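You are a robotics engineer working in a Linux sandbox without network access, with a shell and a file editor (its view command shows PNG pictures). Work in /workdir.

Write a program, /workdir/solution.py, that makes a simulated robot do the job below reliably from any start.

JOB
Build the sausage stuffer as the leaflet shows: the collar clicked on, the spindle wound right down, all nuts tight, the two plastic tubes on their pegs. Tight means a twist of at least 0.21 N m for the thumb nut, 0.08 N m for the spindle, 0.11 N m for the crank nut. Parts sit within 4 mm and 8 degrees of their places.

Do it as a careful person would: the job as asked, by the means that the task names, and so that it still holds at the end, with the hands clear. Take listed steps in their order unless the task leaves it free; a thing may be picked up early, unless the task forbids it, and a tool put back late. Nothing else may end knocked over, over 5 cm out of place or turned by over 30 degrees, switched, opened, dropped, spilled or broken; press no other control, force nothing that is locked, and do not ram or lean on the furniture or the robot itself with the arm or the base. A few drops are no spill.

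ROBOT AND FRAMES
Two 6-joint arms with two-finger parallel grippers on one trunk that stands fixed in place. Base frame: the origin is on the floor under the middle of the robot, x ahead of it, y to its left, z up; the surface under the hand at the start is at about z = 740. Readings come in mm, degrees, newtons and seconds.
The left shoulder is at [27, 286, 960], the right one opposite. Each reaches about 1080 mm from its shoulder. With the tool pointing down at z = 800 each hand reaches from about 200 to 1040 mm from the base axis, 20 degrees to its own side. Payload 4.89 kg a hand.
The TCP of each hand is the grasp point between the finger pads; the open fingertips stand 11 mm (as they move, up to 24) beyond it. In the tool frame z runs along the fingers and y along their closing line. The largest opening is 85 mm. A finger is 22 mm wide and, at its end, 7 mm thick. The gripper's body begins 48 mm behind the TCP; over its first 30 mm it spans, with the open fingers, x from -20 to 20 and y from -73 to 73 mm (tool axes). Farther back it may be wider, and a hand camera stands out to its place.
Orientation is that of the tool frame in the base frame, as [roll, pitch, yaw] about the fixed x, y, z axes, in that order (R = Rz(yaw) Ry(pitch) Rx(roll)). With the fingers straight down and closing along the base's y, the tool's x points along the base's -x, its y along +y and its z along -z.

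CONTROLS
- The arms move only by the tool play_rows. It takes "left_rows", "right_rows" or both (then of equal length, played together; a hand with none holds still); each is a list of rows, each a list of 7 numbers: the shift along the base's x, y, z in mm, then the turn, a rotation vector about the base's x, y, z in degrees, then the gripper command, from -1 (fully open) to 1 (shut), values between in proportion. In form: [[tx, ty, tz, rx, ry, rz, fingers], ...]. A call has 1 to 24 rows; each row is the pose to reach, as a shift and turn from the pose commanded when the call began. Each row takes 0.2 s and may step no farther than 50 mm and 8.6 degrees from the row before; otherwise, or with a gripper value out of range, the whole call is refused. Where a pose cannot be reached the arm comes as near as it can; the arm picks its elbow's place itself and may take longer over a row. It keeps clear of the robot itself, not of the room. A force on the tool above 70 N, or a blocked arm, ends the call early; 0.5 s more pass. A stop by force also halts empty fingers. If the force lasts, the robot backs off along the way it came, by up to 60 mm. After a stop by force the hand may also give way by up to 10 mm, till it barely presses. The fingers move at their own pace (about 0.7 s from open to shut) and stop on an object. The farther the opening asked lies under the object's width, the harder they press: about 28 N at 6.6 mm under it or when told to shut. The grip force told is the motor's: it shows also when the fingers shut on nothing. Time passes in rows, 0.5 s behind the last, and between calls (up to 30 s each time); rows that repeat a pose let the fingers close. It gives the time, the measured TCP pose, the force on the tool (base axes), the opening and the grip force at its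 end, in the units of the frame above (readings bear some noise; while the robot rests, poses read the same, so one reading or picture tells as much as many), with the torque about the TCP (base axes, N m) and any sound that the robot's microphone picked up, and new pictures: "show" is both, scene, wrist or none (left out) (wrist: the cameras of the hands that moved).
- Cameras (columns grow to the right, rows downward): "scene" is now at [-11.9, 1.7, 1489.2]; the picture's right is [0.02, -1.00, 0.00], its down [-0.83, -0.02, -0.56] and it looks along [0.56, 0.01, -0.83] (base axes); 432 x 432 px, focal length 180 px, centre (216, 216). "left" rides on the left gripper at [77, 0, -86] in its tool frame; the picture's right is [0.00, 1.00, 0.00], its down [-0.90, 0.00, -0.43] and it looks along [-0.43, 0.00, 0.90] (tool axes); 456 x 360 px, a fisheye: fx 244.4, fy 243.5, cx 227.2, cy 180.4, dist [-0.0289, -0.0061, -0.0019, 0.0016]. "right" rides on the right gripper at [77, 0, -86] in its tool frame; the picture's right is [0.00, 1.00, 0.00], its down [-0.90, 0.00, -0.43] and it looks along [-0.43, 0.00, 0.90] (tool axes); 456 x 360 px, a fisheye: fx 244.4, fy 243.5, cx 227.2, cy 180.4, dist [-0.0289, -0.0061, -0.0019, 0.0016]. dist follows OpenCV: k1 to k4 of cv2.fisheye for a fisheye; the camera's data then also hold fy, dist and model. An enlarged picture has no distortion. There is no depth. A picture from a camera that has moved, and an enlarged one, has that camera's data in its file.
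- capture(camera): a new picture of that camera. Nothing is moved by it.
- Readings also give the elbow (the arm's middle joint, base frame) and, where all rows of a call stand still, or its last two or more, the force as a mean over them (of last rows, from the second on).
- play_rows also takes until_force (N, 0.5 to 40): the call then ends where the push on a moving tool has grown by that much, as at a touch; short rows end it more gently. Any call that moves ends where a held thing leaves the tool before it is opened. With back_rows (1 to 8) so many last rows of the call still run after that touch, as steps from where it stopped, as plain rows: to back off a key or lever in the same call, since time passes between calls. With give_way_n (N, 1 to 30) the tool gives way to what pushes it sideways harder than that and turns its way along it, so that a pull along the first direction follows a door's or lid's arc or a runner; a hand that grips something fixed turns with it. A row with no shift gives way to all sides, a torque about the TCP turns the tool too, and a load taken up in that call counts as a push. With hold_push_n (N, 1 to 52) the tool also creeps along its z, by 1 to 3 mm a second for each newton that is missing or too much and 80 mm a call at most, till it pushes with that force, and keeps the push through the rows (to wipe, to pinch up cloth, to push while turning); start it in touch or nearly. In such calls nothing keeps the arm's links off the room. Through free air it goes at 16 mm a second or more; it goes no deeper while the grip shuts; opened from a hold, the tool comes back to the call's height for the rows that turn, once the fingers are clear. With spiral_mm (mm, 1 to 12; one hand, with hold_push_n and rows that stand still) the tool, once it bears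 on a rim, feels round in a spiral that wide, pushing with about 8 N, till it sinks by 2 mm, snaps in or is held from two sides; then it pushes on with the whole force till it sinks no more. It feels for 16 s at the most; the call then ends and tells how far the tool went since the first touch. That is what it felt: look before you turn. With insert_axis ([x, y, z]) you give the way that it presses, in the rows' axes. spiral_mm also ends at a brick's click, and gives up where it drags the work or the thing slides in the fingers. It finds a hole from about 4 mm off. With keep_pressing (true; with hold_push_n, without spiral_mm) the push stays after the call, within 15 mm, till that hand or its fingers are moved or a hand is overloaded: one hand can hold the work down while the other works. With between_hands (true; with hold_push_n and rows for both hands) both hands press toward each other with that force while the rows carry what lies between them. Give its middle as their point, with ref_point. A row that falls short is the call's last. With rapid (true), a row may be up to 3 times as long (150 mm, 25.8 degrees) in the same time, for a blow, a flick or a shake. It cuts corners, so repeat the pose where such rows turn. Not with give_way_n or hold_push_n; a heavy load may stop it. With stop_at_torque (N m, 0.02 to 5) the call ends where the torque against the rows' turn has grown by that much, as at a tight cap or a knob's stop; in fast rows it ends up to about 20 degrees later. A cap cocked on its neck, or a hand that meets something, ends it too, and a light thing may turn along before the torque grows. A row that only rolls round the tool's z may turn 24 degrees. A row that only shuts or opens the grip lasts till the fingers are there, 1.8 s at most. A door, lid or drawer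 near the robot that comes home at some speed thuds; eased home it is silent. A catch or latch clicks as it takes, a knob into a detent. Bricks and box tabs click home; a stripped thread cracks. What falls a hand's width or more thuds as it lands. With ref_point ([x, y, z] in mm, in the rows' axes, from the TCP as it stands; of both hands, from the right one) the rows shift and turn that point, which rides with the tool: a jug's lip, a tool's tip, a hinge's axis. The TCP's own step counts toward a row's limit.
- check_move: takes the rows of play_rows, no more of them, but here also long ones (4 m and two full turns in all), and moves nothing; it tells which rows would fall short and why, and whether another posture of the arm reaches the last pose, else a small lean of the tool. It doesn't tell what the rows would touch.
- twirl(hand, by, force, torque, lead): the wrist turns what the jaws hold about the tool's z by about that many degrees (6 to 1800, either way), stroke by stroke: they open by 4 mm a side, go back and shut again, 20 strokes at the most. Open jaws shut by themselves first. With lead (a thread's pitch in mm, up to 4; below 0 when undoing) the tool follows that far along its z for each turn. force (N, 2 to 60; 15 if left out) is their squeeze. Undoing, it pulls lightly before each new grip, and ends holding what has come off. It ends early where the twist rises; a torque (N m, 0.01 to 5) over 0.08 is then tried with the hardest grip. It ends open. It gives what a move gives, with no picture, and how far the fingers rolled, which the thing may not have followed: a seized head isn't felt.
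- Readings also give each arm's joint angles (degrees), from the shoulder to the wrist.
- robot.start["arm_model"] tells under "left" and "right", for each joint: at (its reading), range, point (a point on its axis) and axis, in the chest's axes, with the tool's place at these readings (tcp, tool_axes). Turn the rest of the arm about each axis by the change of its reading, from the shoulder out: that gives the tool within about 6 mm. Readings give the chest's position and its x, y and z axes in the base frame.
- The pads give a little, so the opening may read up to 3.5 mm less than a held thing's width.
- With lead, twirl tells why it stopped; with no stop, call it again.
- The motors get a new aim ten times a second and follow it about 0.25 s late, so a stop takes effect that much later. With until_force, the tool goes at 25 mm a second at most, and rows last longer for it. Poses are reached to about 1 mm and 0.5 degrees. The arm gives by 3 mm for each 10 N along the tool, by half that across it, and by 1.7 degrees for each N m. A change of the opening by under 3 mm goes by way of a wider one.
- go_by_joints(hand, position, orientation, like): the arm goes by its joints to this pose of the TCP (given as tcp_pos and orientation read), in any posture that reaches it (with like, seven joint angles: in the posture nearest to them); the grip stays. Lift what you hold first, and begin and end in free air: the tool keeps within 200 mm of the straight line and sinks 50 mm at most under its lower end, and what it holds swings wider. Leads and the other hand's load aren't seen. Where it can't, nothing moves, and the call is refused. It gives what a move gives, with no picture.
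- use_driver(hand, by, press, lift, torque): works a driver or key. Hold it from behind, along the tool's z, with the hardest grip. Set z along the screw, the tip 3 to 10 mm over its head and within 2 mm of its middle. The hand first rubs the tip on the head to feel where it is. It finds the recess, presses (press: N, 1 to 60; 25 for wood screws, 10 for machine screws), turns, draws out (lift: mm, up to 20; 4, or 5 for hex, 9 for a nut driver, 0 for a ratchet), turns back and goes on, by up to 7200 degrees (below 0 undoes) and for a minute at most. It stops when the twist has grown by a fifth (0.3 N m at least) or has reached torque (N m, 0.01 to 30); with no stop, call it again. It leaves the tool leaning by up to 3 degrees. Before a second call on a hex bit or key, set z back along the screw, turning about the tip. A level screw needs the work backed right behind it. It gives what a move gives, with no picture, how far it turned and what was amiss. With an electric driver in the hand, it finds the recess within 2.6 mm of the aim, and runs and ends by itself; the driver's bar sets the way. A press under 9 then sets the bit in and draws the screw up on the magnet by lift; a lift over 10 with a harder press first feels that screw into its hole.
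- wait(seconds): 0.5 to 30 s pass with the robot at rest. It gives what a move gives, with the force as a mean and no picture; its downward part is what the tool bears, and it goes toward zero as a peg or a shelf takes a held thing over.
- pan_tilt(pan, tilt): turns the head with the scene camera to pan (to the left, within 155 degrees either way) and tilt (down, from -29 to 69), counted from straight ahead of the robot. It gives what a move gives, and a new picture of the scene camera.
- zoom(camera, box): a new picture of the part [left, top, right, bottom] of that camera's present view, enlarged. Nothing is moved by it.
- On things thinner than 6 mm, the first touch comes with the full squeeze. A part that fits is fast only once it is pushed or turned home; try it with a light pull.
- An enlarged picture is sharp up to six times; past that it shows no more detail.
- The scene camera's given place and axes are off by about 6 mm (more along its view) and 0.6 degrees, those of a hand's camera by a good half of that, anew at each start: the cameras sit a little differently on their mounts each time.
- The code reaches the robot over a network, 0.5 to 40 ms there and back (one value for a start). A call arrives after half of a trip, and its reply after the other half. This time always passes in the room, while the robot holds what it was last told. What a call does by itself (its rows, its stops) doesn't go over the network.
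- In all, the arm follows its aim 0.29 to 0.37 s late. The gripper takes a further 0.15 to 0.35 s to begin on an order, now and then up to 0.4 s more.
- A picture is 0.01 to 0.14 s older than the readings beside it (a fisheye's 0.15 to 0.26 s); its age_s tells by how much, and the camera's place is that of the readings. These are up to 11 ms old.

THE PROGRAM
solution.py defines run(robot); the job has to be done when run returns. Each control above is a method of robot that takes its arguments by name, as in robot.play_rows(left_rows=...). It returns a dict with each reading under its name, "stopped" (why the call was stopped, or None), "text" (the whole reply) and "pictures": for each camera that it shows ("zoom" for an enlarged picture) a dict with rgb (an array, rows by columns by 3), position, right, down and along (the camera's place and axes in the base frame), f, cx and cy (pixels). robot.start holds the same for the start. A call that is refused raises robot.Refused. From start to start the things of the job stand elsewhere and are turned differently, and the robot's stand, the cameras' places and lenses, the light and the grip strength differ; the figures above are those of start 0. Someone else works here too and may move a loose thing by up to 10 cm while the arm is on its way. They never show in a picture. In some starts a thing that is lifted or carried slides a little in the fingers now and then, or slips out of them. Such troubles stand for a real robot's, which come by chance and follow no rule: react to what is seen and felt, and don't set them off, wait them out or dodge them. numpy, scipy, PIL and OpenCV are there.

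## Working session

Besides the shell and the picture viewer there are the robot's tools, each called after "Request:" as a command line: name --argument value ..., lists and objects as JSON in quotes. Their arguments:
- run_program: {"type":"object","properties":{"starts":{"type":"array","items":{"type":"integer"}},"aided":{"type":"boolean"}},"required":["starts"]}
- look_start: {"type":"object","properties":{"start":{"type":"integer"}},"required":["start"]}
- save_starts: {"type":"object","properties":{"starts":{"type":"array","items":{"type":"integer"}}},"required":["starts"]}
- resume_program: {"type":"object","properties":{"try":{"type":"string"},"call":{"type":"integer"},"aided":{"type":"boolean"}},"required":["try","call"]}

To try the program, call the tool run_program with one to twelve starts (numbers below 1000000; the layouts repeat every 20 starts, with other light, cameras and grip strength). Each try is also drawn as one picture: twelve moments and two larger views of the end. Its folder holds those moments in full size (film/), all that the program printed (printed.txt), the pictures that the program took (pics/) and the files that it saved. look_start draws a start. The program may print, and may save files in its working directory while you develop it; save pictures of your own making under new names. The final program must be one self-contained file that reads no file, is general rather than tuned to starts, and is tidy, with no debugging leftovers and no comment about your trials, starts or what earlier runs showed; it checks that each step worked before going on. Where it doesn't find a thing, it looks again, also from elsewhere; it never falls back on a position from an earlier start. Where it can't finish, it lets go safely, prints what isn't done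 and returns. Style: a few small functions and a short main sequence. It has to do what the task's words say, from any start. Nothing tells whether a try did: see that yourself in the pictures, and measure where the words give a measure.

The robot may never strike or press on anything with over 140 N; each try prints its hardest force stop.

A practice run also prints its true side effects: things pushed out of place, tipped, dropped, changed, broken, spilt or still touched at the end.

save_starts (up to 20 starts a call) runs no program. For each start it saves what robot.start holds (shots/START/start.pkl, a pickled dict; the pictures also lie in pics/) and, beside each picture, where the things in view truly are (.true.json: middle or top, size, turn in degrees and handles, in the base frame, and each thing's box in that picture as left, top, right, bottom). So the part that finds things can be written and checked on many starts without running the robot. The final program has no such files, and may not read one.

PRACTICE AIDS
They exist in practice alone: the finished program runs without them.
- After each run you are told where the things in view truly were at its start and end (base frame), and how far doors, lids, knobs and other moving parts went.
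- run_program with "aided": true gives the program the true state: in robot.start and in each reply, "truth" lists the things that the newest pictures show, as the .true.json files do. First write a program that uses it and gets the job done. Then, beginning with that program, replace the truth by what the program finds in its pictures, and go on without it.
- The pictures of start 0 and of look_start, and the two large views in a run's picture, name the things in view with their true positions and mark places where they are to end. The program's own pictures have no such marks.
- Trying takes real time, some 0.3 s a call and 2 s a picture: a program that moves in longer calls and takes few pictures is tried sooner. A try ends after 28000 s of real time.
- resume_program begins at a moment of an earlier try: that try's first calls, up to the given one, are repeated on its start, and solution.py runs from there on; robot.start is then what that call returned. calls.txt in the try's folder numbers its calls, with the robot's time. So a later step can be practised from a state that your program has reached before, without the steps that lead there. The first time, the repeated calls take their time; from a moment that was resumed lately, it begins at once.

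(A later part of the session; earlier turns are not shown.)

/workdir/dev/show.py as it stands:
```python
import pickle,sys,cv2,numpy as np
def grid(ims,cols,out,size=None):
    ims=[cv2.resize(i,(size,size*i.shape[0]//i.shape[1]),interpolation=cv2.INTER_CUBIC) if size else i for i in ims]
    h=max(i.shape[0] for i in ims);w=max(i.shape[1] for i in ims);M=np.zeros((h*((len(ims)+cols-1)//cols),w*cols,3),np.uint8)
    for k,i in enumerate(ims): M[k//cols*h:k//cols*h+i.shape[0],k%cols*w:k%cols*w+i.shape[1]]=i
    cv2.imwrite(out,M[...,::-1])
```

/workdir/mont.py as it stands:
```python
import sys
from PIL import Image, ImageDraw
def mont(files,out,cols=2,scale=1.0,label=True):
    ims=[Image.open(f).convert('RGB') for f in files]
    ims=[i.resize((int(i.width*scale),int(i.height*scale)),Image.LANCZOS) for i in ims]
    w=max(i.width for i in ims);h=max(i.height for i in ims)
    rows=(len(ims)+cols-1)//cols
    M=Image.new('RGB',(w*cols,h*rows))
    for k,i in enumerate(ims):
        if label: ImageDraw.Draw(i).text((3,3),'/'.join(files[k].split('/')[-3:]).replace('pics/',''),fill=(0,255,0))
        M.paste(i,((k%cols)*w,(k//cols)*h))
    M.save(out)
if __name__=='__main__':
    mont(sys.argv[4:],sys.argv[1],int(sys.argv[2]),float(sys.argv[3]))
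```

```bash
cd /workdir; ls; ls src dev runs; wc src/*.py
```

```text
dev
mont.py
pics
py.sh
runs
shots
solution.py
src
start0
v
dev:
cal2.pkl
cams2.pkl
cams2f.pkl
e1.py
e2.py
lib0.py
shapes.py
show.py
tools.py

runs:
002_start1
003_start0
004_start0
005_start0
006_start1
006_start10
006_start2
006_start3
006_start4
006_start5
006_start6
006_start7
006_start8
006_start9
007_start11
007_start12
007_start13
007_start14
007_start15
007_start16
007_start17
007_start18
007_start19
008_start2
009_start2

src:
a_geometry.py
b_parts.py
c_vision.py
  214  1086  9213 src/a_geometry.py
   56   388  3132 src/b_parts.py
  129   838  6815 src/c_vision.py
  399  2312 19160 total
```

```bash
cd /workdir; cat src/a_geometry.py src/b_parts.py
```

```text
"""Builds the sausage stuffer of the leaflet.

Every part is known as a small solid model. The head camera finds the parts, the hand cameras
fit the models' edges to measure them on the table, in the fingers and in place, and each
grip and each insertion is chosen for its clearance and checked by touch and by sight.
"""
import itertools

import cv2
import numpy as np
from scipy.spatial.transform import Rotation

inv, norm = np.linalg.inv, np.linalg.norm


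# ---------------------------------------------------------------- poses

def shift(x=0.0, y=0.0, z=0.0):
    pose = np.eye(4)
    pose[:3, 3] = x, y, z
    return pose


def pose_of(position, axes):
    pose = shift(*position)
    pose[:3, :3] = axes
    return pose


def turn(order, *degrees):
    angles = degrees if len(order) > 1 else degrees[0]
    return pose_of((0, 0, 0), Rotation.from_euler(order, angles, degrees=True).as_matrix())


def apply(pose, points):
    return np.asarray(points) @ pose[:3, :3].T + pose[:3, 3]


def unit(vectors):
    return vectors / (norm(vectors, axis=-1, keepdims=True) + 1e-12)


def nudged(pose, step):
    """The pose shifted by step[:3] and turned about its origin by the rotation vector step[3:]."""
    axes = Rotation.from_rotvec(step[3:], degrees=True).as_matrix() @ pose[:3, :3]
    return pose_of(pose[:3, 3] + step[:3], axes)


def step_to(start, end):
    rotation = Rotation.from_matrix(end[:3, :3] @ start[:3, :3].T)
    return np.r_[end[:3, 3] - start[:3, 3], rotation.as_rotvec(degrees=True)]


def angle(a, b):
    return np.degrees(np.arccos(np.clip(unit(np.asarray(a, float)) @ unit(np.asarray(b, float)), -1, 1)))


def heading(vector):
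    return np.degrees(np.arctan2(vector[1], vector[0]))


UP = np.array([0.0, 0.0, 1.0])
DOWN = turn("y", 180)


# ---------------------------------------------------------------- solids

def circle(radius, x=0.0, y=0.0, first=0, last=360):
    angles = np.radians(np.linspace(first, last, int(abs(last - first) / 10) + 1))
    return [(x + radius * np.cos(a), y + radius * np.sin(a)) for a in angles]


def oblong(length, width, x=0.0, y=0.0, rounding=0.0):
    corners = enumerate(((1, 1), (-1, 1), (-1, -1), (1, -1)))
    return [point for k, (i, j) in corners
            for point in circle(rounding, x + i * (length / 2 - rounding), y + j * (width / 2 - rounding),
                                90 * k, 90 * k + 90)]


def trace(loop, spacing):
    """Evenly spaced points round a closed outline, and its direction at each."""
    closed = np.vstack([loop, loop[:1]])
    sides = np.diff(closed, axis=0)
    ends = np.r_[0, np.cumsum(norm(sides, axis=1))]
    count = max(int(ends[-1] / spacing), 8)
    along = (np.arange(count) + 0.5) * ends[-1] / count
    side = np.searchsorted(ends, along) - 1
    return closed[side] + unit(sides[side]) * (along - ends[side])[:, None], unit(sides[side])


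def corners(loop):
    before, after = unit(loop - np.roll(loop, 1, 0)), unit(np.roll(loop, -1, 0) - loop)
    return loop[(before * after).sum(1) < 0.9]


def at_height(flat, z):
    return np.column_stack([flat, np.broadcast_to(z, len(flat))])


class Solid:
    """A turned piece (one loop of r, z) or, with a span of z, a flat one (outline and holes in x, y)."""
    GRAIN = 4

    def __init__(self, colour, *loops, span=None, at=np.eye(4), spacing=2.0):
        loops = [np.array(loop, float) for loop in loops]
        self.loops = [loop[norm(loop - np.roll(loop, 1, 0), axis=1) > 1e-6] for loop in loops]
        self.colour, self.span, self.at, self.spacing = colour, span, at, spacing
        low, high = self.loops[0].min(0), self.loops[0].max(0)
        if span:
            self.box = np.array([[*low, span[0]], [*high, span[1]]])
        else:
            self.box = np.array([[-high[0], -high[0], low[1]], [high[0], high[0], high[1]]])
        self.origin = low - 1
        section = np.zeros(((high - low + 2) * self.GRAIN).astype(int)[::-1], np.uint8)
        cv2.fillPoly(section, [np.rint((loop - self.origin) * self.GRAIN).astype(int) for loop in self.loops], 1)
        self.section = cv2.erode(section, np.ones((5, 5), np.uint8)) > 0
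        self.edges, self.tangents, self.skin = self._flat() if span else self._turned()

    def _flat(self):
        edges, tangents, skin = [], [], []
        levels = np.linspace(*self.span, int((self.span[1] - self.span[0]) / self.spacing) + 2)
        for loop in self.loops:
            points, directions = trace(loop, self.spacing)
            edges += [at_height(points, z) for z in self.span]
            tangents += [at_height(directions, 0)] * 2
            skin += [at_height(points, z) for z in levels]
            for z in levels[1:-1]:
                edges.append(at_height(corners(loop), z))
                tangents.append(np.tile(UP, (len(edges[-1]), 1)))
        stride = int(self.spacing * self.GRAIN)
        face = np.argwhere(self.section[::stride, ::stride])[:, ::-1] * stride / self.GRAIN + self.origin
        return np.vstack(edges), np.vstack(tangents), np.vstack(skin + [at_height(face, z) for z in self.span])

    def _turned(self):
        def ring(r, z):
            angles = np.linspace(0, 2 * np.pi, int(2 * np.pi * r / self.spacing) + 6, endpoint=False)
            return at_height(r * np.column_stack([np.cos(angles), np.sin(angles)]), z)

        points, directions = trace(self.loops[0], self.spacing)
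        wall = (np.abs(directions[:, 1]) > 0.3) & (points[:, 0] > 0)
        self.wall = points[wall], directions[wall]
        edges = np.vstack([ring(r, z) for r, z in corners(self.loops[0]) if r > 0])
        return edges, unit(np.cross(UP, edges)), np.vstack([ring(r, z) for r, z in points if r > 0])

    def contour(self, eye):
        """Points and directions of the creases and, on a turned piece, of the outline seen from the eye."""
        points, tangents = [self.edges], [self.tangents]
        if not self.span:
            eye = apply(inv(self.at), eye)
            (r, z), (dr, dz) = self.wall[0].T, self.wall[1].T
            cosine = (r + (eye[2] - z) * dr / dz) / (np.hypot(*eye[:2]) + 1e-9)
            seen = np.abs(cosine) < 0.95
            for side in (1, -1):
                angles = np.arctan2(eye[1], eye[0]) + side * np.arccos(cosine[seen])
                outward = np.column_stack([np.cos(angles), np.sin(angles)])
                points.append(at_height(outward * r[seen, None], z[seen]))
                tangents.append(at_height(outward * dr[seen, None], dz[seen]))
        return apply(self.at, np.vstack(points)), np.vstack(tangents) @ self.at[:3, :3].T

    def hides(self, points, eye):
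        """Which of the points this piece hides from the eye."""
        starts = apply(inv(self.at), points)
        rays = unit(apply(inv(self.at), eye) - starts) + 1e-9
        crossings = (self.box[:, None] + np.array([0.4, -0.4])[:, None, None] - starts) / rays
        near, far = np.maximum(crossings.min(0).max(1), 0.8), crossings.max(0).min(1)
        hit = far > near
        if hit.any():
            fractions = np.linspace(0, 1, int((far - near)[hit].max() / 1.2) + 2)
            along = near[hit, None] + (far - near)[hit, None] * fractions
            x, y, z = starts[hit].T[:, :, None] + along * rays[hit].T[:, :, None]
            u, v = (x, y) if self.span else (np.maximum(np.hypot(x, y), 0.8), z)
            column = ((u - self.origin[0]) * self.GRAIN + 0.5).astype(int).clip(0, self.section.shape[1] - 1)
            row = ((v - self.origin[1]) * self.GRAIN + 0.5).astype(int).clip(0, self.section.shape[0] - 1)
            hit[hit] = self.section[row, column].any(1)
        return hit


class Model:
    """The shape of a thing, as a list of solids."""

    def __init__(self, *solids):
        self.solids = solids
        self.skin = np.vstack([apply(solid.at, solid.skin) for solid in solids])
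        self.colours = np.concatenate([[solid.colour] * len(solid.skin) for solid in solids])
        self.middle = (self.skin.min(0) + self.skin.max(0)) / 2
        self.radius = norm(self.skin - self.middle, axis=1).max()

    def hides(self, pose, points, eye):
        points, eye = apply(inv(pose), points), apply(inv(pose), eye)
        hidden = np.zeros(len(points), bool)
        in_line = norm(np.cross(unit(eye - points), self.middle - points), axis=1) < self.radius + 2
        for solid in self.solids:
            asked = in_line & ~hidden
            if asked.any():
                hidden[asked] = solid.hides(points[asked], eye)
        return hidden

    def contour(self, pose, eye):
        pieces = [solid.contour(apply(inv(pose), eye)) for solid in self.solids]
        points, tangents = (np.vstack(column) for column in zip(*pieces))
        return apply(pose, points), tangents @ pose[:3, :3].T


def rod(colour, *profile, **options):
    """A turned piece without a bore."""
    return Solid(colour, [(0, profile[0][1]), *profile, (0, profile[-1][1])], **options)


def sleeve(colour, inner, outer, bottom, top, **options):
    return Solid(colour, [(inner, bottom), (outer, bottom), (outer, top), (inner, top)], **options)


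def block(colour, length, width, x, y, bottom, top, **options):
    return Solid(colour, oblong(length, width, x, y), span=(bottom, top), **options)


# ---------------------------------------------------------------- the things of the job

DECK = 16.0
ROD_Y = 74.9
SIDES = (1, -1)
SPOUTWARD = turn("y", -90)


def tube(colour, radius):
    return Model(Solid(colour, [(11.3, 0), (18, 0), (18, 2.8), (13.9, 2.8), (13.9, 23), (radius, 33), (radius, 85),
                                (radius - 1.45, 85), (radius - 1.45, 33), (11.3, 22)]))


def guide(side):
    return [(x, side * y) for x, y in ((-64.8, 22.3), (-64.8, 34.2), (-51.9, 34.2), (-51.9, 22.3), (-55.4, 22.3),
                                       (-55.4, 31.1), (-60.9, 31.1), (-60.9, 22.3))]


def board(length, width, *holders):
    return Model(Solid("wood", oblong(length, width, rounding=8), span=(0, 8), spacing=4), *holders)


def rail(length, x, y):
    return block("wood", length, 8, x, y, 8, 16, spacing=3)


BASE = Model(
    Solid("red", oblong(185, 197.3, rounding=14), span=(1, DECK), spacing=4),
    Solid("red", circle(51.7, first=-166.1, last=166.1) + circle(46.55, first=164.6, last=-164.6), span=(DECK, 32)),
    *(Solid("red", guide(side), span=(DECK, 36.1)) for side in SIDES),
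    *(rod("red", (10.65, DECK), (10.65, 30.9), at=shift(-68.8, 73.9 * side)) for side in SIDES),
    *(rod("steel", (3.9, DECK), (3.9, 171), (2.95, 172.4), at=shift(0, ROD_Y * side)) for side in SIDES))
BARREL = Model(Solid("steel", [(0, 0), (45.4, 0), (45.4, 85), (43.4, 85), (43.4, 2.5), (0, 2.5)], spacing=3),
               Solid("steel", [(8.6, 44), (10.6, 44), (10.6, 70), (9.7, 72), (8.6, 72)], at=shift(z=18) @ SPOUTWARD))
STEEL_TUBE, WHITE_TUBE, BLACK_TUBE = tube("steel", 10), tube("white", 7.45), tube("black", 5.05)
FORK = Model(Solid("black", [(-29.6, 0), (-15, 0), (-15, 34.5), (15, 34.5), (15, 0), (29.6, 0), (29.6, 58),
                             (-29.6, 58)], span=(-1.85, 1.85), at=turn("xyz", 90, 0, 90)))
PISTON = Model(rod("white", (41.3, 0), (41.3, 7.7), (33.3, 7.7), (33.3, 15.3), (7.9, 15.3), (7.9, 91), (6.9, 92)))
SEAL = Model(sleeve("blue", 34, 41.5, 0, 7.9))
PLATE = Model(Solid("steel", [(9.1, 0), (39, 0), (39, 2.7), (14, 2.7), (14, 18), (9.1, 18)]))
COLLAR = Model(sleeve("black", 8.6, 13.5, 0, 13.6))
SPACER = Model(sleeve("steel", 4.75, 8, 0, 125))
BRIDGE = Model(Solid("red", oblong(30, 177), circle(9), *(circle(4.65, 0, ROD_Y * side) for side in SIDES),
                     span=(0, 11.6)),
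               sleeve("brass", 8, 13.5, 1, 19))
WASHER = Model(sleeve("steel", 5.1, 10.6, 0, 2.9, spacing=1.2))
THUMB_NUT = Model(sleeve("brass", 4.7, 14.8, 0, 10, spacing=1.5))
SPINDLE = Model(rod("steel", (6.85, 0), (6.85, 61.5), (14.75, 61.5), (14.75, 75.6)),
                Solid("steel", oblong(9.6, 9.6), span=(75.6, 87.3), spacing=1),
                rod("steel", (2.75, 87.3), (2.75, 98.4), spacing=1.2))
CRANK = Model(Solid("red", circle(5, -8, 8.5, 90, 180) + circle(5, -8, -8.5, 180, 270) + [(8, -13.5)]
                    + circle(10, 60, 0, -87, 87) + [(8, 13.5)], oblong(11, 11), span=(0, 12)),
              rod("black", (6.8, 12), (9.3, 42), (8.3, 44.8), (6.2, 46), at=shift(59.5)))
CRANK_NUT = Model(rod("black", (12.95, 0), (12.95, 14.3), (11, 16.1), spacing=1.5))
```

```bash
cd /workdir; cat src/c_vision.py dev/lib0.py dev/tools.py py.sh
```

```text
# ---------------------------------------------------------------- measuring in pictures

def camera_pose(picture):
    axes = np.column_stack([picture["right"], picture["down"], picture["along"]])
    return pose_of(picture["position"], Rotation.from_matrix(axes).as_matrix())


class View:
    """An undistorted picture with its camera. `screens` are shapes that may stand in its way."""

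    def __init__(self, picture, correction=np.eye(4), screens=()):
        self.rgb, self.screens = picture["rgb"], list(screens)
        self.pose = camera_pose(picture) @ correction
        self.f, self.centre = picture["f"], np.array([picture["cx"], picture["cy"]]) - 0.5
        smooth = cv2.GaussianBlur(np.log(self.rgb.astype(np.float32) + 50), (0, 0), 0.8)
        self.slopes = [cv2.Sobel(smooth, cv2.CV_32F, *order, scale=1 / 8) for order in ((1, 0), (0, 1))]

    @property
    def eye(self):
        return self.pose[:3, 3]

    def project(self, points):
        local = (points - self.eye) @ self.pose[:3, :3]
        return self.centre + self.f * local[..., :2] / np.maximum(local[..., 2:], 1)

    def frames(self, pixels):
        return ((pixels > 3) & (pixels < np.array(self.rgb.shape[1::-1]) - 4)).all(-1)

    def shows(self, points, shapes):
        """Which points lie in the picture and are hidden by none of the (model, pose) shapes."""
        seen = self.frames(self.project(points))
        for model, pose in [*shapes, *self.screens]:
            if seen.any():
                seen[seen] = ~model.hides(pose, points[seen], self.eye)
        return seen

    def normals(self, points, tangents):
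        along = unit(self.project(points + 0.1 * tangents) - self.project(points))
        return np.stack([-along[..., 1], along[..., 0]], -1)

    def edge_strength(self, pixels, normals):
        """How strongly the picture changes across, and not along, lines with these normals."""
        gx, gy = (cv2.remap(slope, pixels.astype(np.float32), None, cv2.INTER_LINEAR) for slope in self.slopes)
        nx, ny = normals[:, None, None, 0], normals[:, None, None, 1]
        return np.maximum(norm(gx * nx + gy * ny, axis=-1) - norm(gy * nx - gx * ny, axis=-1), 0)

    def find_edges(self, points, tangents, reach):
        """For each point: the way that moves it across its edge, the way to the edge found (mm), and its weight."""
        pixels, normals = self.project(points), self.normals(points, tangents)
        local = (points - self.eye) @ self.pose[:3, :3]
        scale = local[:, 2] / self.f
        reach = max(reach / scale.mean(), 1.2)
        offsets = np.arange(-int(2.2 * reach) - 2, int(2.2 * reach) + 3)
        strength = self.edge_strength(pixels[:, None] + offsets[:, None] * normals[:, None], normals)
        before, here, after = strength[:, :-2], strength[:, 1:-1], strength[:, 2:]
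        merit = np.where((here > before) & (here >= after), here ** 2 / (here ** 2 + EDGE ** 2), 0)
        best = np.arange(len(points)), (merit * np.exp(-0.5 * (offsets[1:-1] / reach) ** 2)).argmax(1)
        fraction = 0.5 * (before - after)[best] / np.minimum((before - 2 * here + after)[best], -1e-9)
        gap = offsets[1:-1][best[1]] + fraction.clip(-0.5, 0.5)
        across = at_height(normals, -(normals * local[:, :2]).sum(1) / local[:, 2]) @ self.pose[:3, :3].T
        return across, gap * scale, merit[best] / (1 + (gap / reach) ** 2) ** 2


EDGE = 0.014
FREE = np.array([30, 30, 30, 30, 30, 30.0])
LEVEL = np.array([30, 30, 30, 0.01, 0.01, 30.0])


def visible_contour(model, pose, view, others=(), most=600):
    """The model's edge points that the view shows, in the model's own frame."""
    points, tangents = model.contour(pose, view.eye)
    chosen = np.flatnonzero(view.frames(view.project(points)))
    chosen = chosen[::len(chosen) // (2 * most) + 1]
    chosen = chosen[view.shows(points[chosen], [(model, pose), *others])]
    return apply(inv(pose), points[chosen]), tangents[chosen] @ pose[:3, :3]


def lever(points, across, pivot):
    """How a small shift (mm) and turn about the pivot (degrees) move the points across their edges."""
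    return np.hstack([across, np.radians(np.cross(points - pivot, across))])


def fit(model, pose, views, others=(), slack=FREE, reaches=(3, 1.5, 0.8, 0.4), axes=np.eye(3)):
    """Moves a model onto the edges in the views; `slack` is how far it may stray along and about `axes`.

    Returns its pose and the share of its edges that were found.
    """
    start, support = pose, 0.0
    both = np.kron(np.eye(2), axes)
    stiffness = both @ np.diag(1 / slack ** 2) @ both.T
    for reach in reaches:
        contours = [(view, *visible_contour(model, pose, view, others)) for view in views]
        contours = [contour for contour in contours if len(contour[1]) > 8]
        for _ in range(3 if contours else 0):
            matrix, pull, weights = stiffness.copy(), stiffness @ step_to(pose, start), []
            for view, points, tangents in contours:
                points = apply(pose, points)
                across, gap, weight = view.find_edges(points, tangents @ pose[:3, :3].T, reach)
                rows = lever(points, across, pose[:3, 3])
                matrix += rows.T * weight @ rows / reach ** 2
                pull += rows.T @ (weight * gap) / reach ** 2
                weights.append(weight)
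            pose = nudged(pose, np.linalg.solve(matrix + 0.02 * np.eye(6) / reach ** 2, pull))
            support = np.concatenate(weights).mean()
    return pose, support


def calibrate(model, pose, views, slack=LEVEL):
    """Fits a thing's pose together with the error of the camera's mount, which is returned with it."""
    given, correction, start = [view.pose for view in views], np.eye(4), pose
    stiffness = np.diag(1 / np.r_[slack, 5, 5, 5, 1, 1, 1] ** 2)
    for reach in (6, 4, 2, 1, 0.5):
        contours = [visible_contour(model, pose, view) for view in views]
        for _ in range(4):
            matrix, pull = stiffness.copy(), stiffness @ np.r_[step_to(pose, start), step_to(correction, np.eye(4))]
            for view, own, (points, tangents) in zip(views, given, contours):
                points = apply(pose, points)
                across, gap, weight = view.find_edges(points, tangents @ pose[:3, :3].T, reach)
                mount = -lever(apply(inv(own), points), across @ own[:3, :3], correction[:3, 3])
                rows = np.hstack([lever(points, across, pose[:3, 3]), mount])
                matrix += rows.T * weight @ rows / reach ** 2
                pull += rows.T @ (weight * gap) / reach ** 2
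            step = np.linalg.solve(matrix, pull)
            pose, correction = nudged(pose, step[:6]), nudged(correction, step[6:])
            for view, own in zip(views, given):
                view.pose = own @ correction
    return pose, correction
import numpy as np, time, pickle
from scipy.spatial.transform import Rotation as Rot
def frame(p=(0,0,0),R=None):
    T=np.eye(4); T[:3,3]=p
    if R is not None: T[:3,:3]=R.as_matrix() if isinstance(R,Rot) else R
    return T
def turn(ax,deg): return frame(R=Rot.from_euler(ax,deg,degrees=True))
inv=np.linalg.inv
DOWN=turn('y',180)
def cam_pose(pic): return frame(pic['position'],np.column_stack([pic['right'],pic['down'],pic['along']]))
class Arm:
    def __init__(s,robot,name):
        s.robot,s.name=robot,name; s.grip=-1; s.take(robot.start)
        s.lens=robot.start['pictures'].get(name)
        s.mount=frame((77,0,-86),np.array([[0,1,0],[-.9025,0,-.4307],[-.4307,0,.9025]]).T)
        if s.lens is None: s.lens=robot.capture(camera=name)['pictures'][name]
        s.mount=inv(s.T)@cam_pose(s.lens)
    def take(s,r):
        s.r=r; n=s.name
        s.T=frame(r[n+'_tcp_pos'],Rot.from_euler('xyz',r[n+'_orientation'],degrees=True))
        s.opening=r[n+'_opening']; s.force=np.array(r[n+'_wrist_force']); return r
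    def rows(s,rows,**k): return s.take(s.robot.play_rows(**{s.name+'_rows':[[float(x) for x in r] for r in rows]},**k))
    def go(s,T,step=45,hold=1,**k):
        d=T[:3,3]-s.T[:3,3]; w=Rot.from_matrix(T[:3,:3]@s.T[:3,:3].T).as_rotvec(degrees=True)
        n=int(max(np.linalg.norm(d)/step,np.linalg.norm(w)/8))+1
        if n>22:
            s.go(frame(s.T[:3,3]+d/2,Rot.from_rotvec(w/2,degrees=True).as_matrix()@s.T[:3,:3]),step,0,**k); return s.go(T,step,hold,**k)
        return s.rows([[*d*min(i,n)/n,*w*min(i,n)/n,s.grip] for i in range(1,n+1+hold)],**k)
    def fingers(s,mm):
        s.grip=float(np.clip(1-mm/42.5,-1,1)); return s.rows([[0,0,0,0,0,0,s.grip]]*2)
    def aim(s,P,dist,yaw=0,tilt=0):
        """camera looks at P; tilt = angle of the view from straight down, toward heading yaw"""
        Rt=turn('z',yaw)@turn('y',25.5-tilt)@DOWN
        C=Rt@s.mount
        return frame(np.array(P)-dist*C[:3,2]-C[:3,3],Rt[:3,:3])
    def zoom(s,P,rad):
        c=(inv(s.T@s.mount)@[*P,1])[:3]; L=s.lens
        th=np.arctan2(np.hypot(*c[:2]),c[2]); k=L['dist']; t=th*(1+k[0]*th**2+k[1]*th**4+k[2]*th**6+k[3]*th**8)/max(np.hypot(*c[:2]),1e-6)
        u,v=L['cx']+L['f']*t*c[0],L['cy']+L['fy']*t*c[1]; h=L['f']*np.arctan(rad/np.linalg.norm(c))
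        pic=s.robot.zoom(camera=s.name,box=[max(u-h,0),max(v-h,0),min(u+h,456),min(v+h,360)])['pictures']['zoom']
        pic['tcp']=s.T.copy(); pic['hand']=s.name; pic['opening']=s.opening
        return pic
def truth(robot,name): return [t for t in robot.start['truth'] if t['name']==name]
import pickle,sys,time,glob
sys.path.insert(0,'/workdir/dev')
from show import grid
np.set_printoptions(precision=2,suppress=True,linewidth=170)
def overlay(view,shapes,scale=2,others=(),col=(0,255,0),crop=None):
    im=cv2.resize(view.rgb,None,fx=scale,fy=scale,interpolation=cv2.INTER_CUBIC)
    allp=[]
    for m,p in shapes:
        pts,_=visible_contour(m,p,view,[s for s in [*shapes,*others] if s[1] is not p],most=3000)
        px=(view.project(apply(p,pts))+.5)*scale-.5; allp.append(px)
        for u,v in px: cv2.circle(im,(int(round(u*8)),int(round(v*8))),6,col,-1,cv2.LINE_AA,3)
    if crop and len(np.vstack(allp)):
        a=np.vstack(allp); c=(a.min(0)+a.max(0))/2; h=int((a.max(0)-a.min(0)).max()/2*crop)+4
        im=cv2.getRectSubPix(im,(2*h,2*h),(float(c[0]),float(c[1])))
    return im
def ortho(view,T,w,h,res=4,step=10):
    """picture of the plane z=0 of frame T; x to the right, y up; grid ticks"""
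    xs=np.arange(w[0],w[1],1/res); ys=np.arange(h[1],h[0],-1/res); X,Y=np.meshgrid(xs,ys)
    px=view.project(apply(T,np.stack([X,Y,0*X],-1))).astype(np.float32)
    im=cv2.remap(view.rgb,px,None,cv2.INTER_CUBIC).copy()
    for x in range(int(np.ceil(w[0]/step))*step,int(w[1]),step):
        u=int((x-w[0])*res); cv2.putText(im,str(x),(u-8,10),0,.33,(255,255,255),1,cv2.LINE_AA)
        for y in range(int(np.ceil(h[0]/step))*step,int(h[1]),step):
            v=int((h[1]-y)*res); cv2.drawMarker(im,(u,v),(0,255,255),cv2.MARKER_CROSS,3)
            cv2.putText(im,str(y),(0,v+3),0,.33,(255,255,255),1,cv2.LINE_AA)
    return im
def PP(T): return f"{T[:3,3]} rpy {Rotation.from_matrix(T[:3,:3]).as_euler('xyz',degrees=True)}"
from scipy.spatial import cKDTree
def shapefit(build,prm,groups,reaches=(3,2,1.2,.7,.5,.4),fixed=(),cams=None,focal=False,verbose=True):
    """groups: list of dict(pose,views,slack,others). cams: {name: correction} refined if given (view.hand, view.given)"""
    prm=dict(prm); keys=[k for k in prm if k not in fixed]; p0=dict(prm)
    for g in groups: g['start']=g['pose']
    names=list(cams) if cams else []; fs={n:0. for n in names}
    n=len(keys)+6*len(groups)+7*len(names)
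    for reach in reaches:
      for it in range(2):
        m=build(**prm); ms=[build(**{**prm,k:prm[k]+.1}) for k in keys]
        H=np.zeros((n,n)); b=np.zeros(n); W=[]
        for i,k in enumerate(keys): H[i,i]+=1/2**2; b[i]+=(p0[k]-prm[k])/2**2
        for gi,g in enumerate(groups):
            o=len(keys)+6*gi; S=np.diag(1/np.array(g.get('slack',FREE),float)**2); H[o:o+6,o:o+6]+=S; b[o:o+6]+=S@step_to(g['pose'],g['start'])
            T=g['pose']
            for v in g['views']:
                pts,tan=visible_contour(m,T,v,g.get('others',()),most=3000)
                if len(pts)<8: continue
                pts=apply(T,pts); tan=tan@T[:3,:3].T
                ac,gap,w=v.find_edges(pts,tan,reach); J=np.zeros((len(pts),n)); W.append(w)
                for i,mm in enumerate(ms):
                    q,qt=mm.contour(T,v.eye)
                    _,j=cKDTree(np.hstack([q,5*qt])).query(np.hstack([pts,5*tan])); d=q[j]-pts
                    mt=unit(qt[j]+tan); d=d-mt*(d*mt).sum(1,keepdims=True)
                    J[:,i]=np.clip((d*ac).sum(1)/.1,-2,2)*(norm(d,axis=1)<.4)
                J[:,o:o+6]=lever(pts,ac,T[:3,3])
                if cams:
                    c=len(keys)+6*len(groups)+7*names.index(v.hand)
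                    J[:,c:c+6]=-lever(apply(inv(v.given),pts),ac@v.given[:3,:3],cams[v.hand][:3,3])
                    if focal: J[:,c+6]=.01*(apply(inv(v.pose),pts)[:,:2]*(ac@v.pose[:3,:3])[:,:2]).sum(1)
                H+=J.T*w@J/reach**2; b+=J.T@(w*gap)/reach**2
        st=np.linalg.solve(H+1e-2*np.eye(n),b)
        for i,k in enumerate(keys): prm[k]+=st[i]
        for gi,g in enumerate(groups): g['pose']=nudged(g['pose'],st[len(keys)+6*gi:][:6])
        for ci,nm in enumerate(names):
            s=st[len(keys)+6*len(groups)+7*ci:][:7]; cams[nm]=nudged(cams[nm],s[:6]); fs[nm]+=s[6]
            for g in groups:
                for v in g['views']:
                    if v.hand==nm: v.pose=v.given@cams[nm]; v.f*=1+.01*s[6]
    if verbose:
        sd=np.sqrt(np.diag(np.linalg.inv(H+1e-2*np.eye(n))))
        print(' '.join(f'{k}={prm[k]:.2f}'+('?' if sd[i]>.15 else '') for i,k in enumerate(keys)),'support %.2f'%np.concatenate(W).mean())
        for g in groups: print('  ',PP(g['pose']))
        for nm in names: print('  ',nm,step_to(np.eye(4),cams[nm]),'f%%: %.2f'%fs[nm])
    return prm,build(**prm)
def mkview(p,cams=None):
    v=View(p,cams[p['hand']] if cams else np.eye(4)); v.given=camera_pose(p); v.hand=p['hand']; v.tag=p.get('tag'); return v
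#!/bin/bash
# run stdin with all of src + dev tools in scope
cd /workdir; cat src/*.py dev/tools.py - > /tmp/_run_$$.py; python3 /tmp/_run_$$.py "$@"
```

```bash
cd /workdir; ls v pics start0/pics runs/003_start0 runs/003_start0/pics runs/006_start1/pics shots/0; cat start0/pics/000_scene.json; python3 -c "
import json
d=json.load(open('shots/0/pics/000_scene.true.json')) if 1 else 0
print(json.dumps(d)[:3000])"
```

```text
pics:

runs/003_start0:
calls.txt
film
film.png
pics
printed.txt
solution.py

runs/003_start0/pics:
000_left.json
000_left.png
000_right.json
000_right.png
000_scene.json
000_scene.png
001_zoom.json
001_zoom.png
002_zoom.json
002_zoom.png
003_zoom.json
003_zoom.png
004_zoom.json
004_zoom.png
005_zoom.json
005_zoom.png

runs/006_start1/pics:
000_left.json
000_left.png
000_right.json
000_right.png
000_scene.json
000_scene.png
001_zoom.json
001_zoom.png
002_zoom.json
002_zoom.png

shots/0:
pics
start.pkl

start0/pics:
000_left.json
000_left.png
000_right.json
000_right.png
000_scene.json
000_scene.png

v:
a.png
b.png
c.png
leaf0.png
leaf1.png
{"position": [-11.9, 1.7, 1489.2], "right": [0.0234, -0.9997, 0.0], "down": [-0.831, -0.0194, -0.556], "along": [0.5558, 0.013, -0.8312], "f": 180.5, "cx": 216.0, "cy": 216.0, "age_s": 0.017}{"time_s": 0.0, "things": [{"name": "stuffer base", "centre": [439.0, -39.0, 825.0], "size": [196.0, 184.0, 171.0], "yaw": -96.0, "tilt": 0, "foot_top_z": [740.0, 911.0], "box": [202, 200, 246, 242]}, {"name": "stuffer barrel", "centre": [532.0, 164.0, 790.0], "size": [90.0, 117.0, 85.0], "yaw": -88.0, "tilt": 0, "foot_top_z": [748.0, 833.0], "box": [174, 187, 194, 212]}, {"name": "steel tube", "centre": [343.0, 129.0, 766.0], "size": [36.0, 34.0, 85.0], "yaw": -88.0, "tilt": 89, "foot_top_z": [748.0, 784.0], "box": [185, 228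, 192, 248]}, {"name": "locking fork", "centre": [453.0, 152.0, 777.0], "size": [59.0, 4.0, 58.0], "yaw": -88.0, "tilt": 0, "foot_top_z": [748.0, 806.0], "box": [178, 212, 192, 219]}, {"name": "piston", "centre": [541.0, 314.0, 794.0], "size": [82.0, 82.0, 92.0], "yaw": -88.0, "tilt": 0, "foot_top_z": [748.0, 840.0], "box": [148, 192, 165, 211]}, {"name": "piston seal", "centre": [302.0, 346.0, 757.0], "size": [82.0, 82.0, 9.0], "yaw": -139.0, "tilt": 7, "foot_top_z": [745.0, 768.0], "box": [128, 237, 148, 255]}, {"name": "seal plate", "centre": [425.0, 296.0, 765.0], "size": [78.0, 78.0, 18.0], "yaw": -78.0, "tilt": 0, "foot_top_z": [756.0, 774.0], "box": [147, 216, 163, 230]}, {"name": "stuffer bridge", "centre": [530.0, -369.0, 757.0], "size": [176.0, 30.0, 19.0], "yaw": -95.0, "tilt": 0, "foot_top_z": [748.0, 767.0], "box": [271, 204, 307, 213]}, {"name": "spacer", "centre": [560.0, -200.0, 810.0], "size": [16.0, 16.0, 125.0], "yaw": -90.0, "tilt": 0, "foot_top_z": [748.0, 873.0], "box": [254, 186, 262, 205]}, {"name": "washer", "centre": [415.0, -200.0, 757.0], "size": [22.0, 22.0, 3.0], "yaw": -90.0, "tilt": 0, "foot_top_z": [756.0, 759.0]}, {"name": "white tube", "centre": [661.0, -332.0, 752.0], "size": [36.0, 34.0, 85.0], "yaw": -100.0, "tilt": 97, "foot_top_z": [725.0, 780.0], "box": [274, 184, 284, 197]}, {"name": "spacer", "centre": [560.0, -255.0, 810.0], "size": [16.0, 16.0, 125.0], "yaw": -90.0, "tilt": 0, "foot_top_z": [748.0, 873.0], "box": [264, 187, 274, 205]}, {"name": "washer", "centre": [415.0, -255.0, 757.0], "size": [22.0, 22.0, 3.0], "yaw": -90.0, "tilt": 0, "foot_top_z": [756.0, 759.0]}, {"name": "black tube", "centre": [676.0, -355.0, 782.0], "size": [36.0, 34.0, 85.0], "yaw": 170.0, "tilt": 0, "foot_top_z": [740.0, 825.0], "box": [278, 177, 287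, 191]}, {"name": "crank", "centre": [443.0, -352.0, 775.0], "size": [83.0, 26.0, 46.0], "yaw": -117.0, "tilt": 6, "foot_top_z": [748.0, 802.0], "box": [280, 217, 301, 228]}, {"name": "stem collar", "centre": [294.0, 246.0, 755.0], "size": [27.0, 26.0, 14.0], "yaw": -55.0, "tilt": 0, "foot_top_z": [748.0, 762.0], "box": [157, 245, 164, 252]}]}
```

View /workdir/start0/pics/000_scene.png

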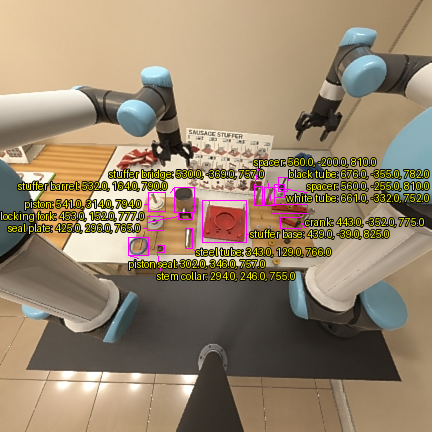

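```bash
cd /workdir; python3 -c "
import cv2
for f in ['v/leaf0.png','v/leaf1.png','runs/006_start1/pics/001_zoom.png','runs/006_start1/pics/002_zoom.png']: print(cv2.imread(f).shape)"; python3 mont.py v/a.png 2 1.6 runs/006_start1/pics/001_zoom.png runs/006_start1/pics/002_zoom.png runs/006_start4/pics/001_zoom.png runs/006_start4/pics/002_zoom.png; cat runs/006_start1/solution.py; cat runs/006_start1/calls.txt
```

```text
(1200, 1200, 3)
(1200, 1200, 3)
(432, 432, 3)
(432, 432, 3)
import numpy as np
def proj(pic,P):
    d=np.array(P)-pic['position']; x,y,z=d@pic['right'],d@pic['down'],d@pic['along']
    return pic['cx']+pic['f']*x/z,pic['cy']+pic['f']*y/z
def run(robot):
    b=[t for t in robot.start['truth'] if t['name']=='stuffer base'][0]['centre']
    pic=robot.start['pictures']['scene']
    for dy in (270,-310):
        u,v=proj(pic,[b[0]-10,b[1]+dy,760])
        robot.zoom(camera='scene',box=[u-55,v-55,u+55,v+55])
1 0.1 s zoom
2 0.1 s zoom
```

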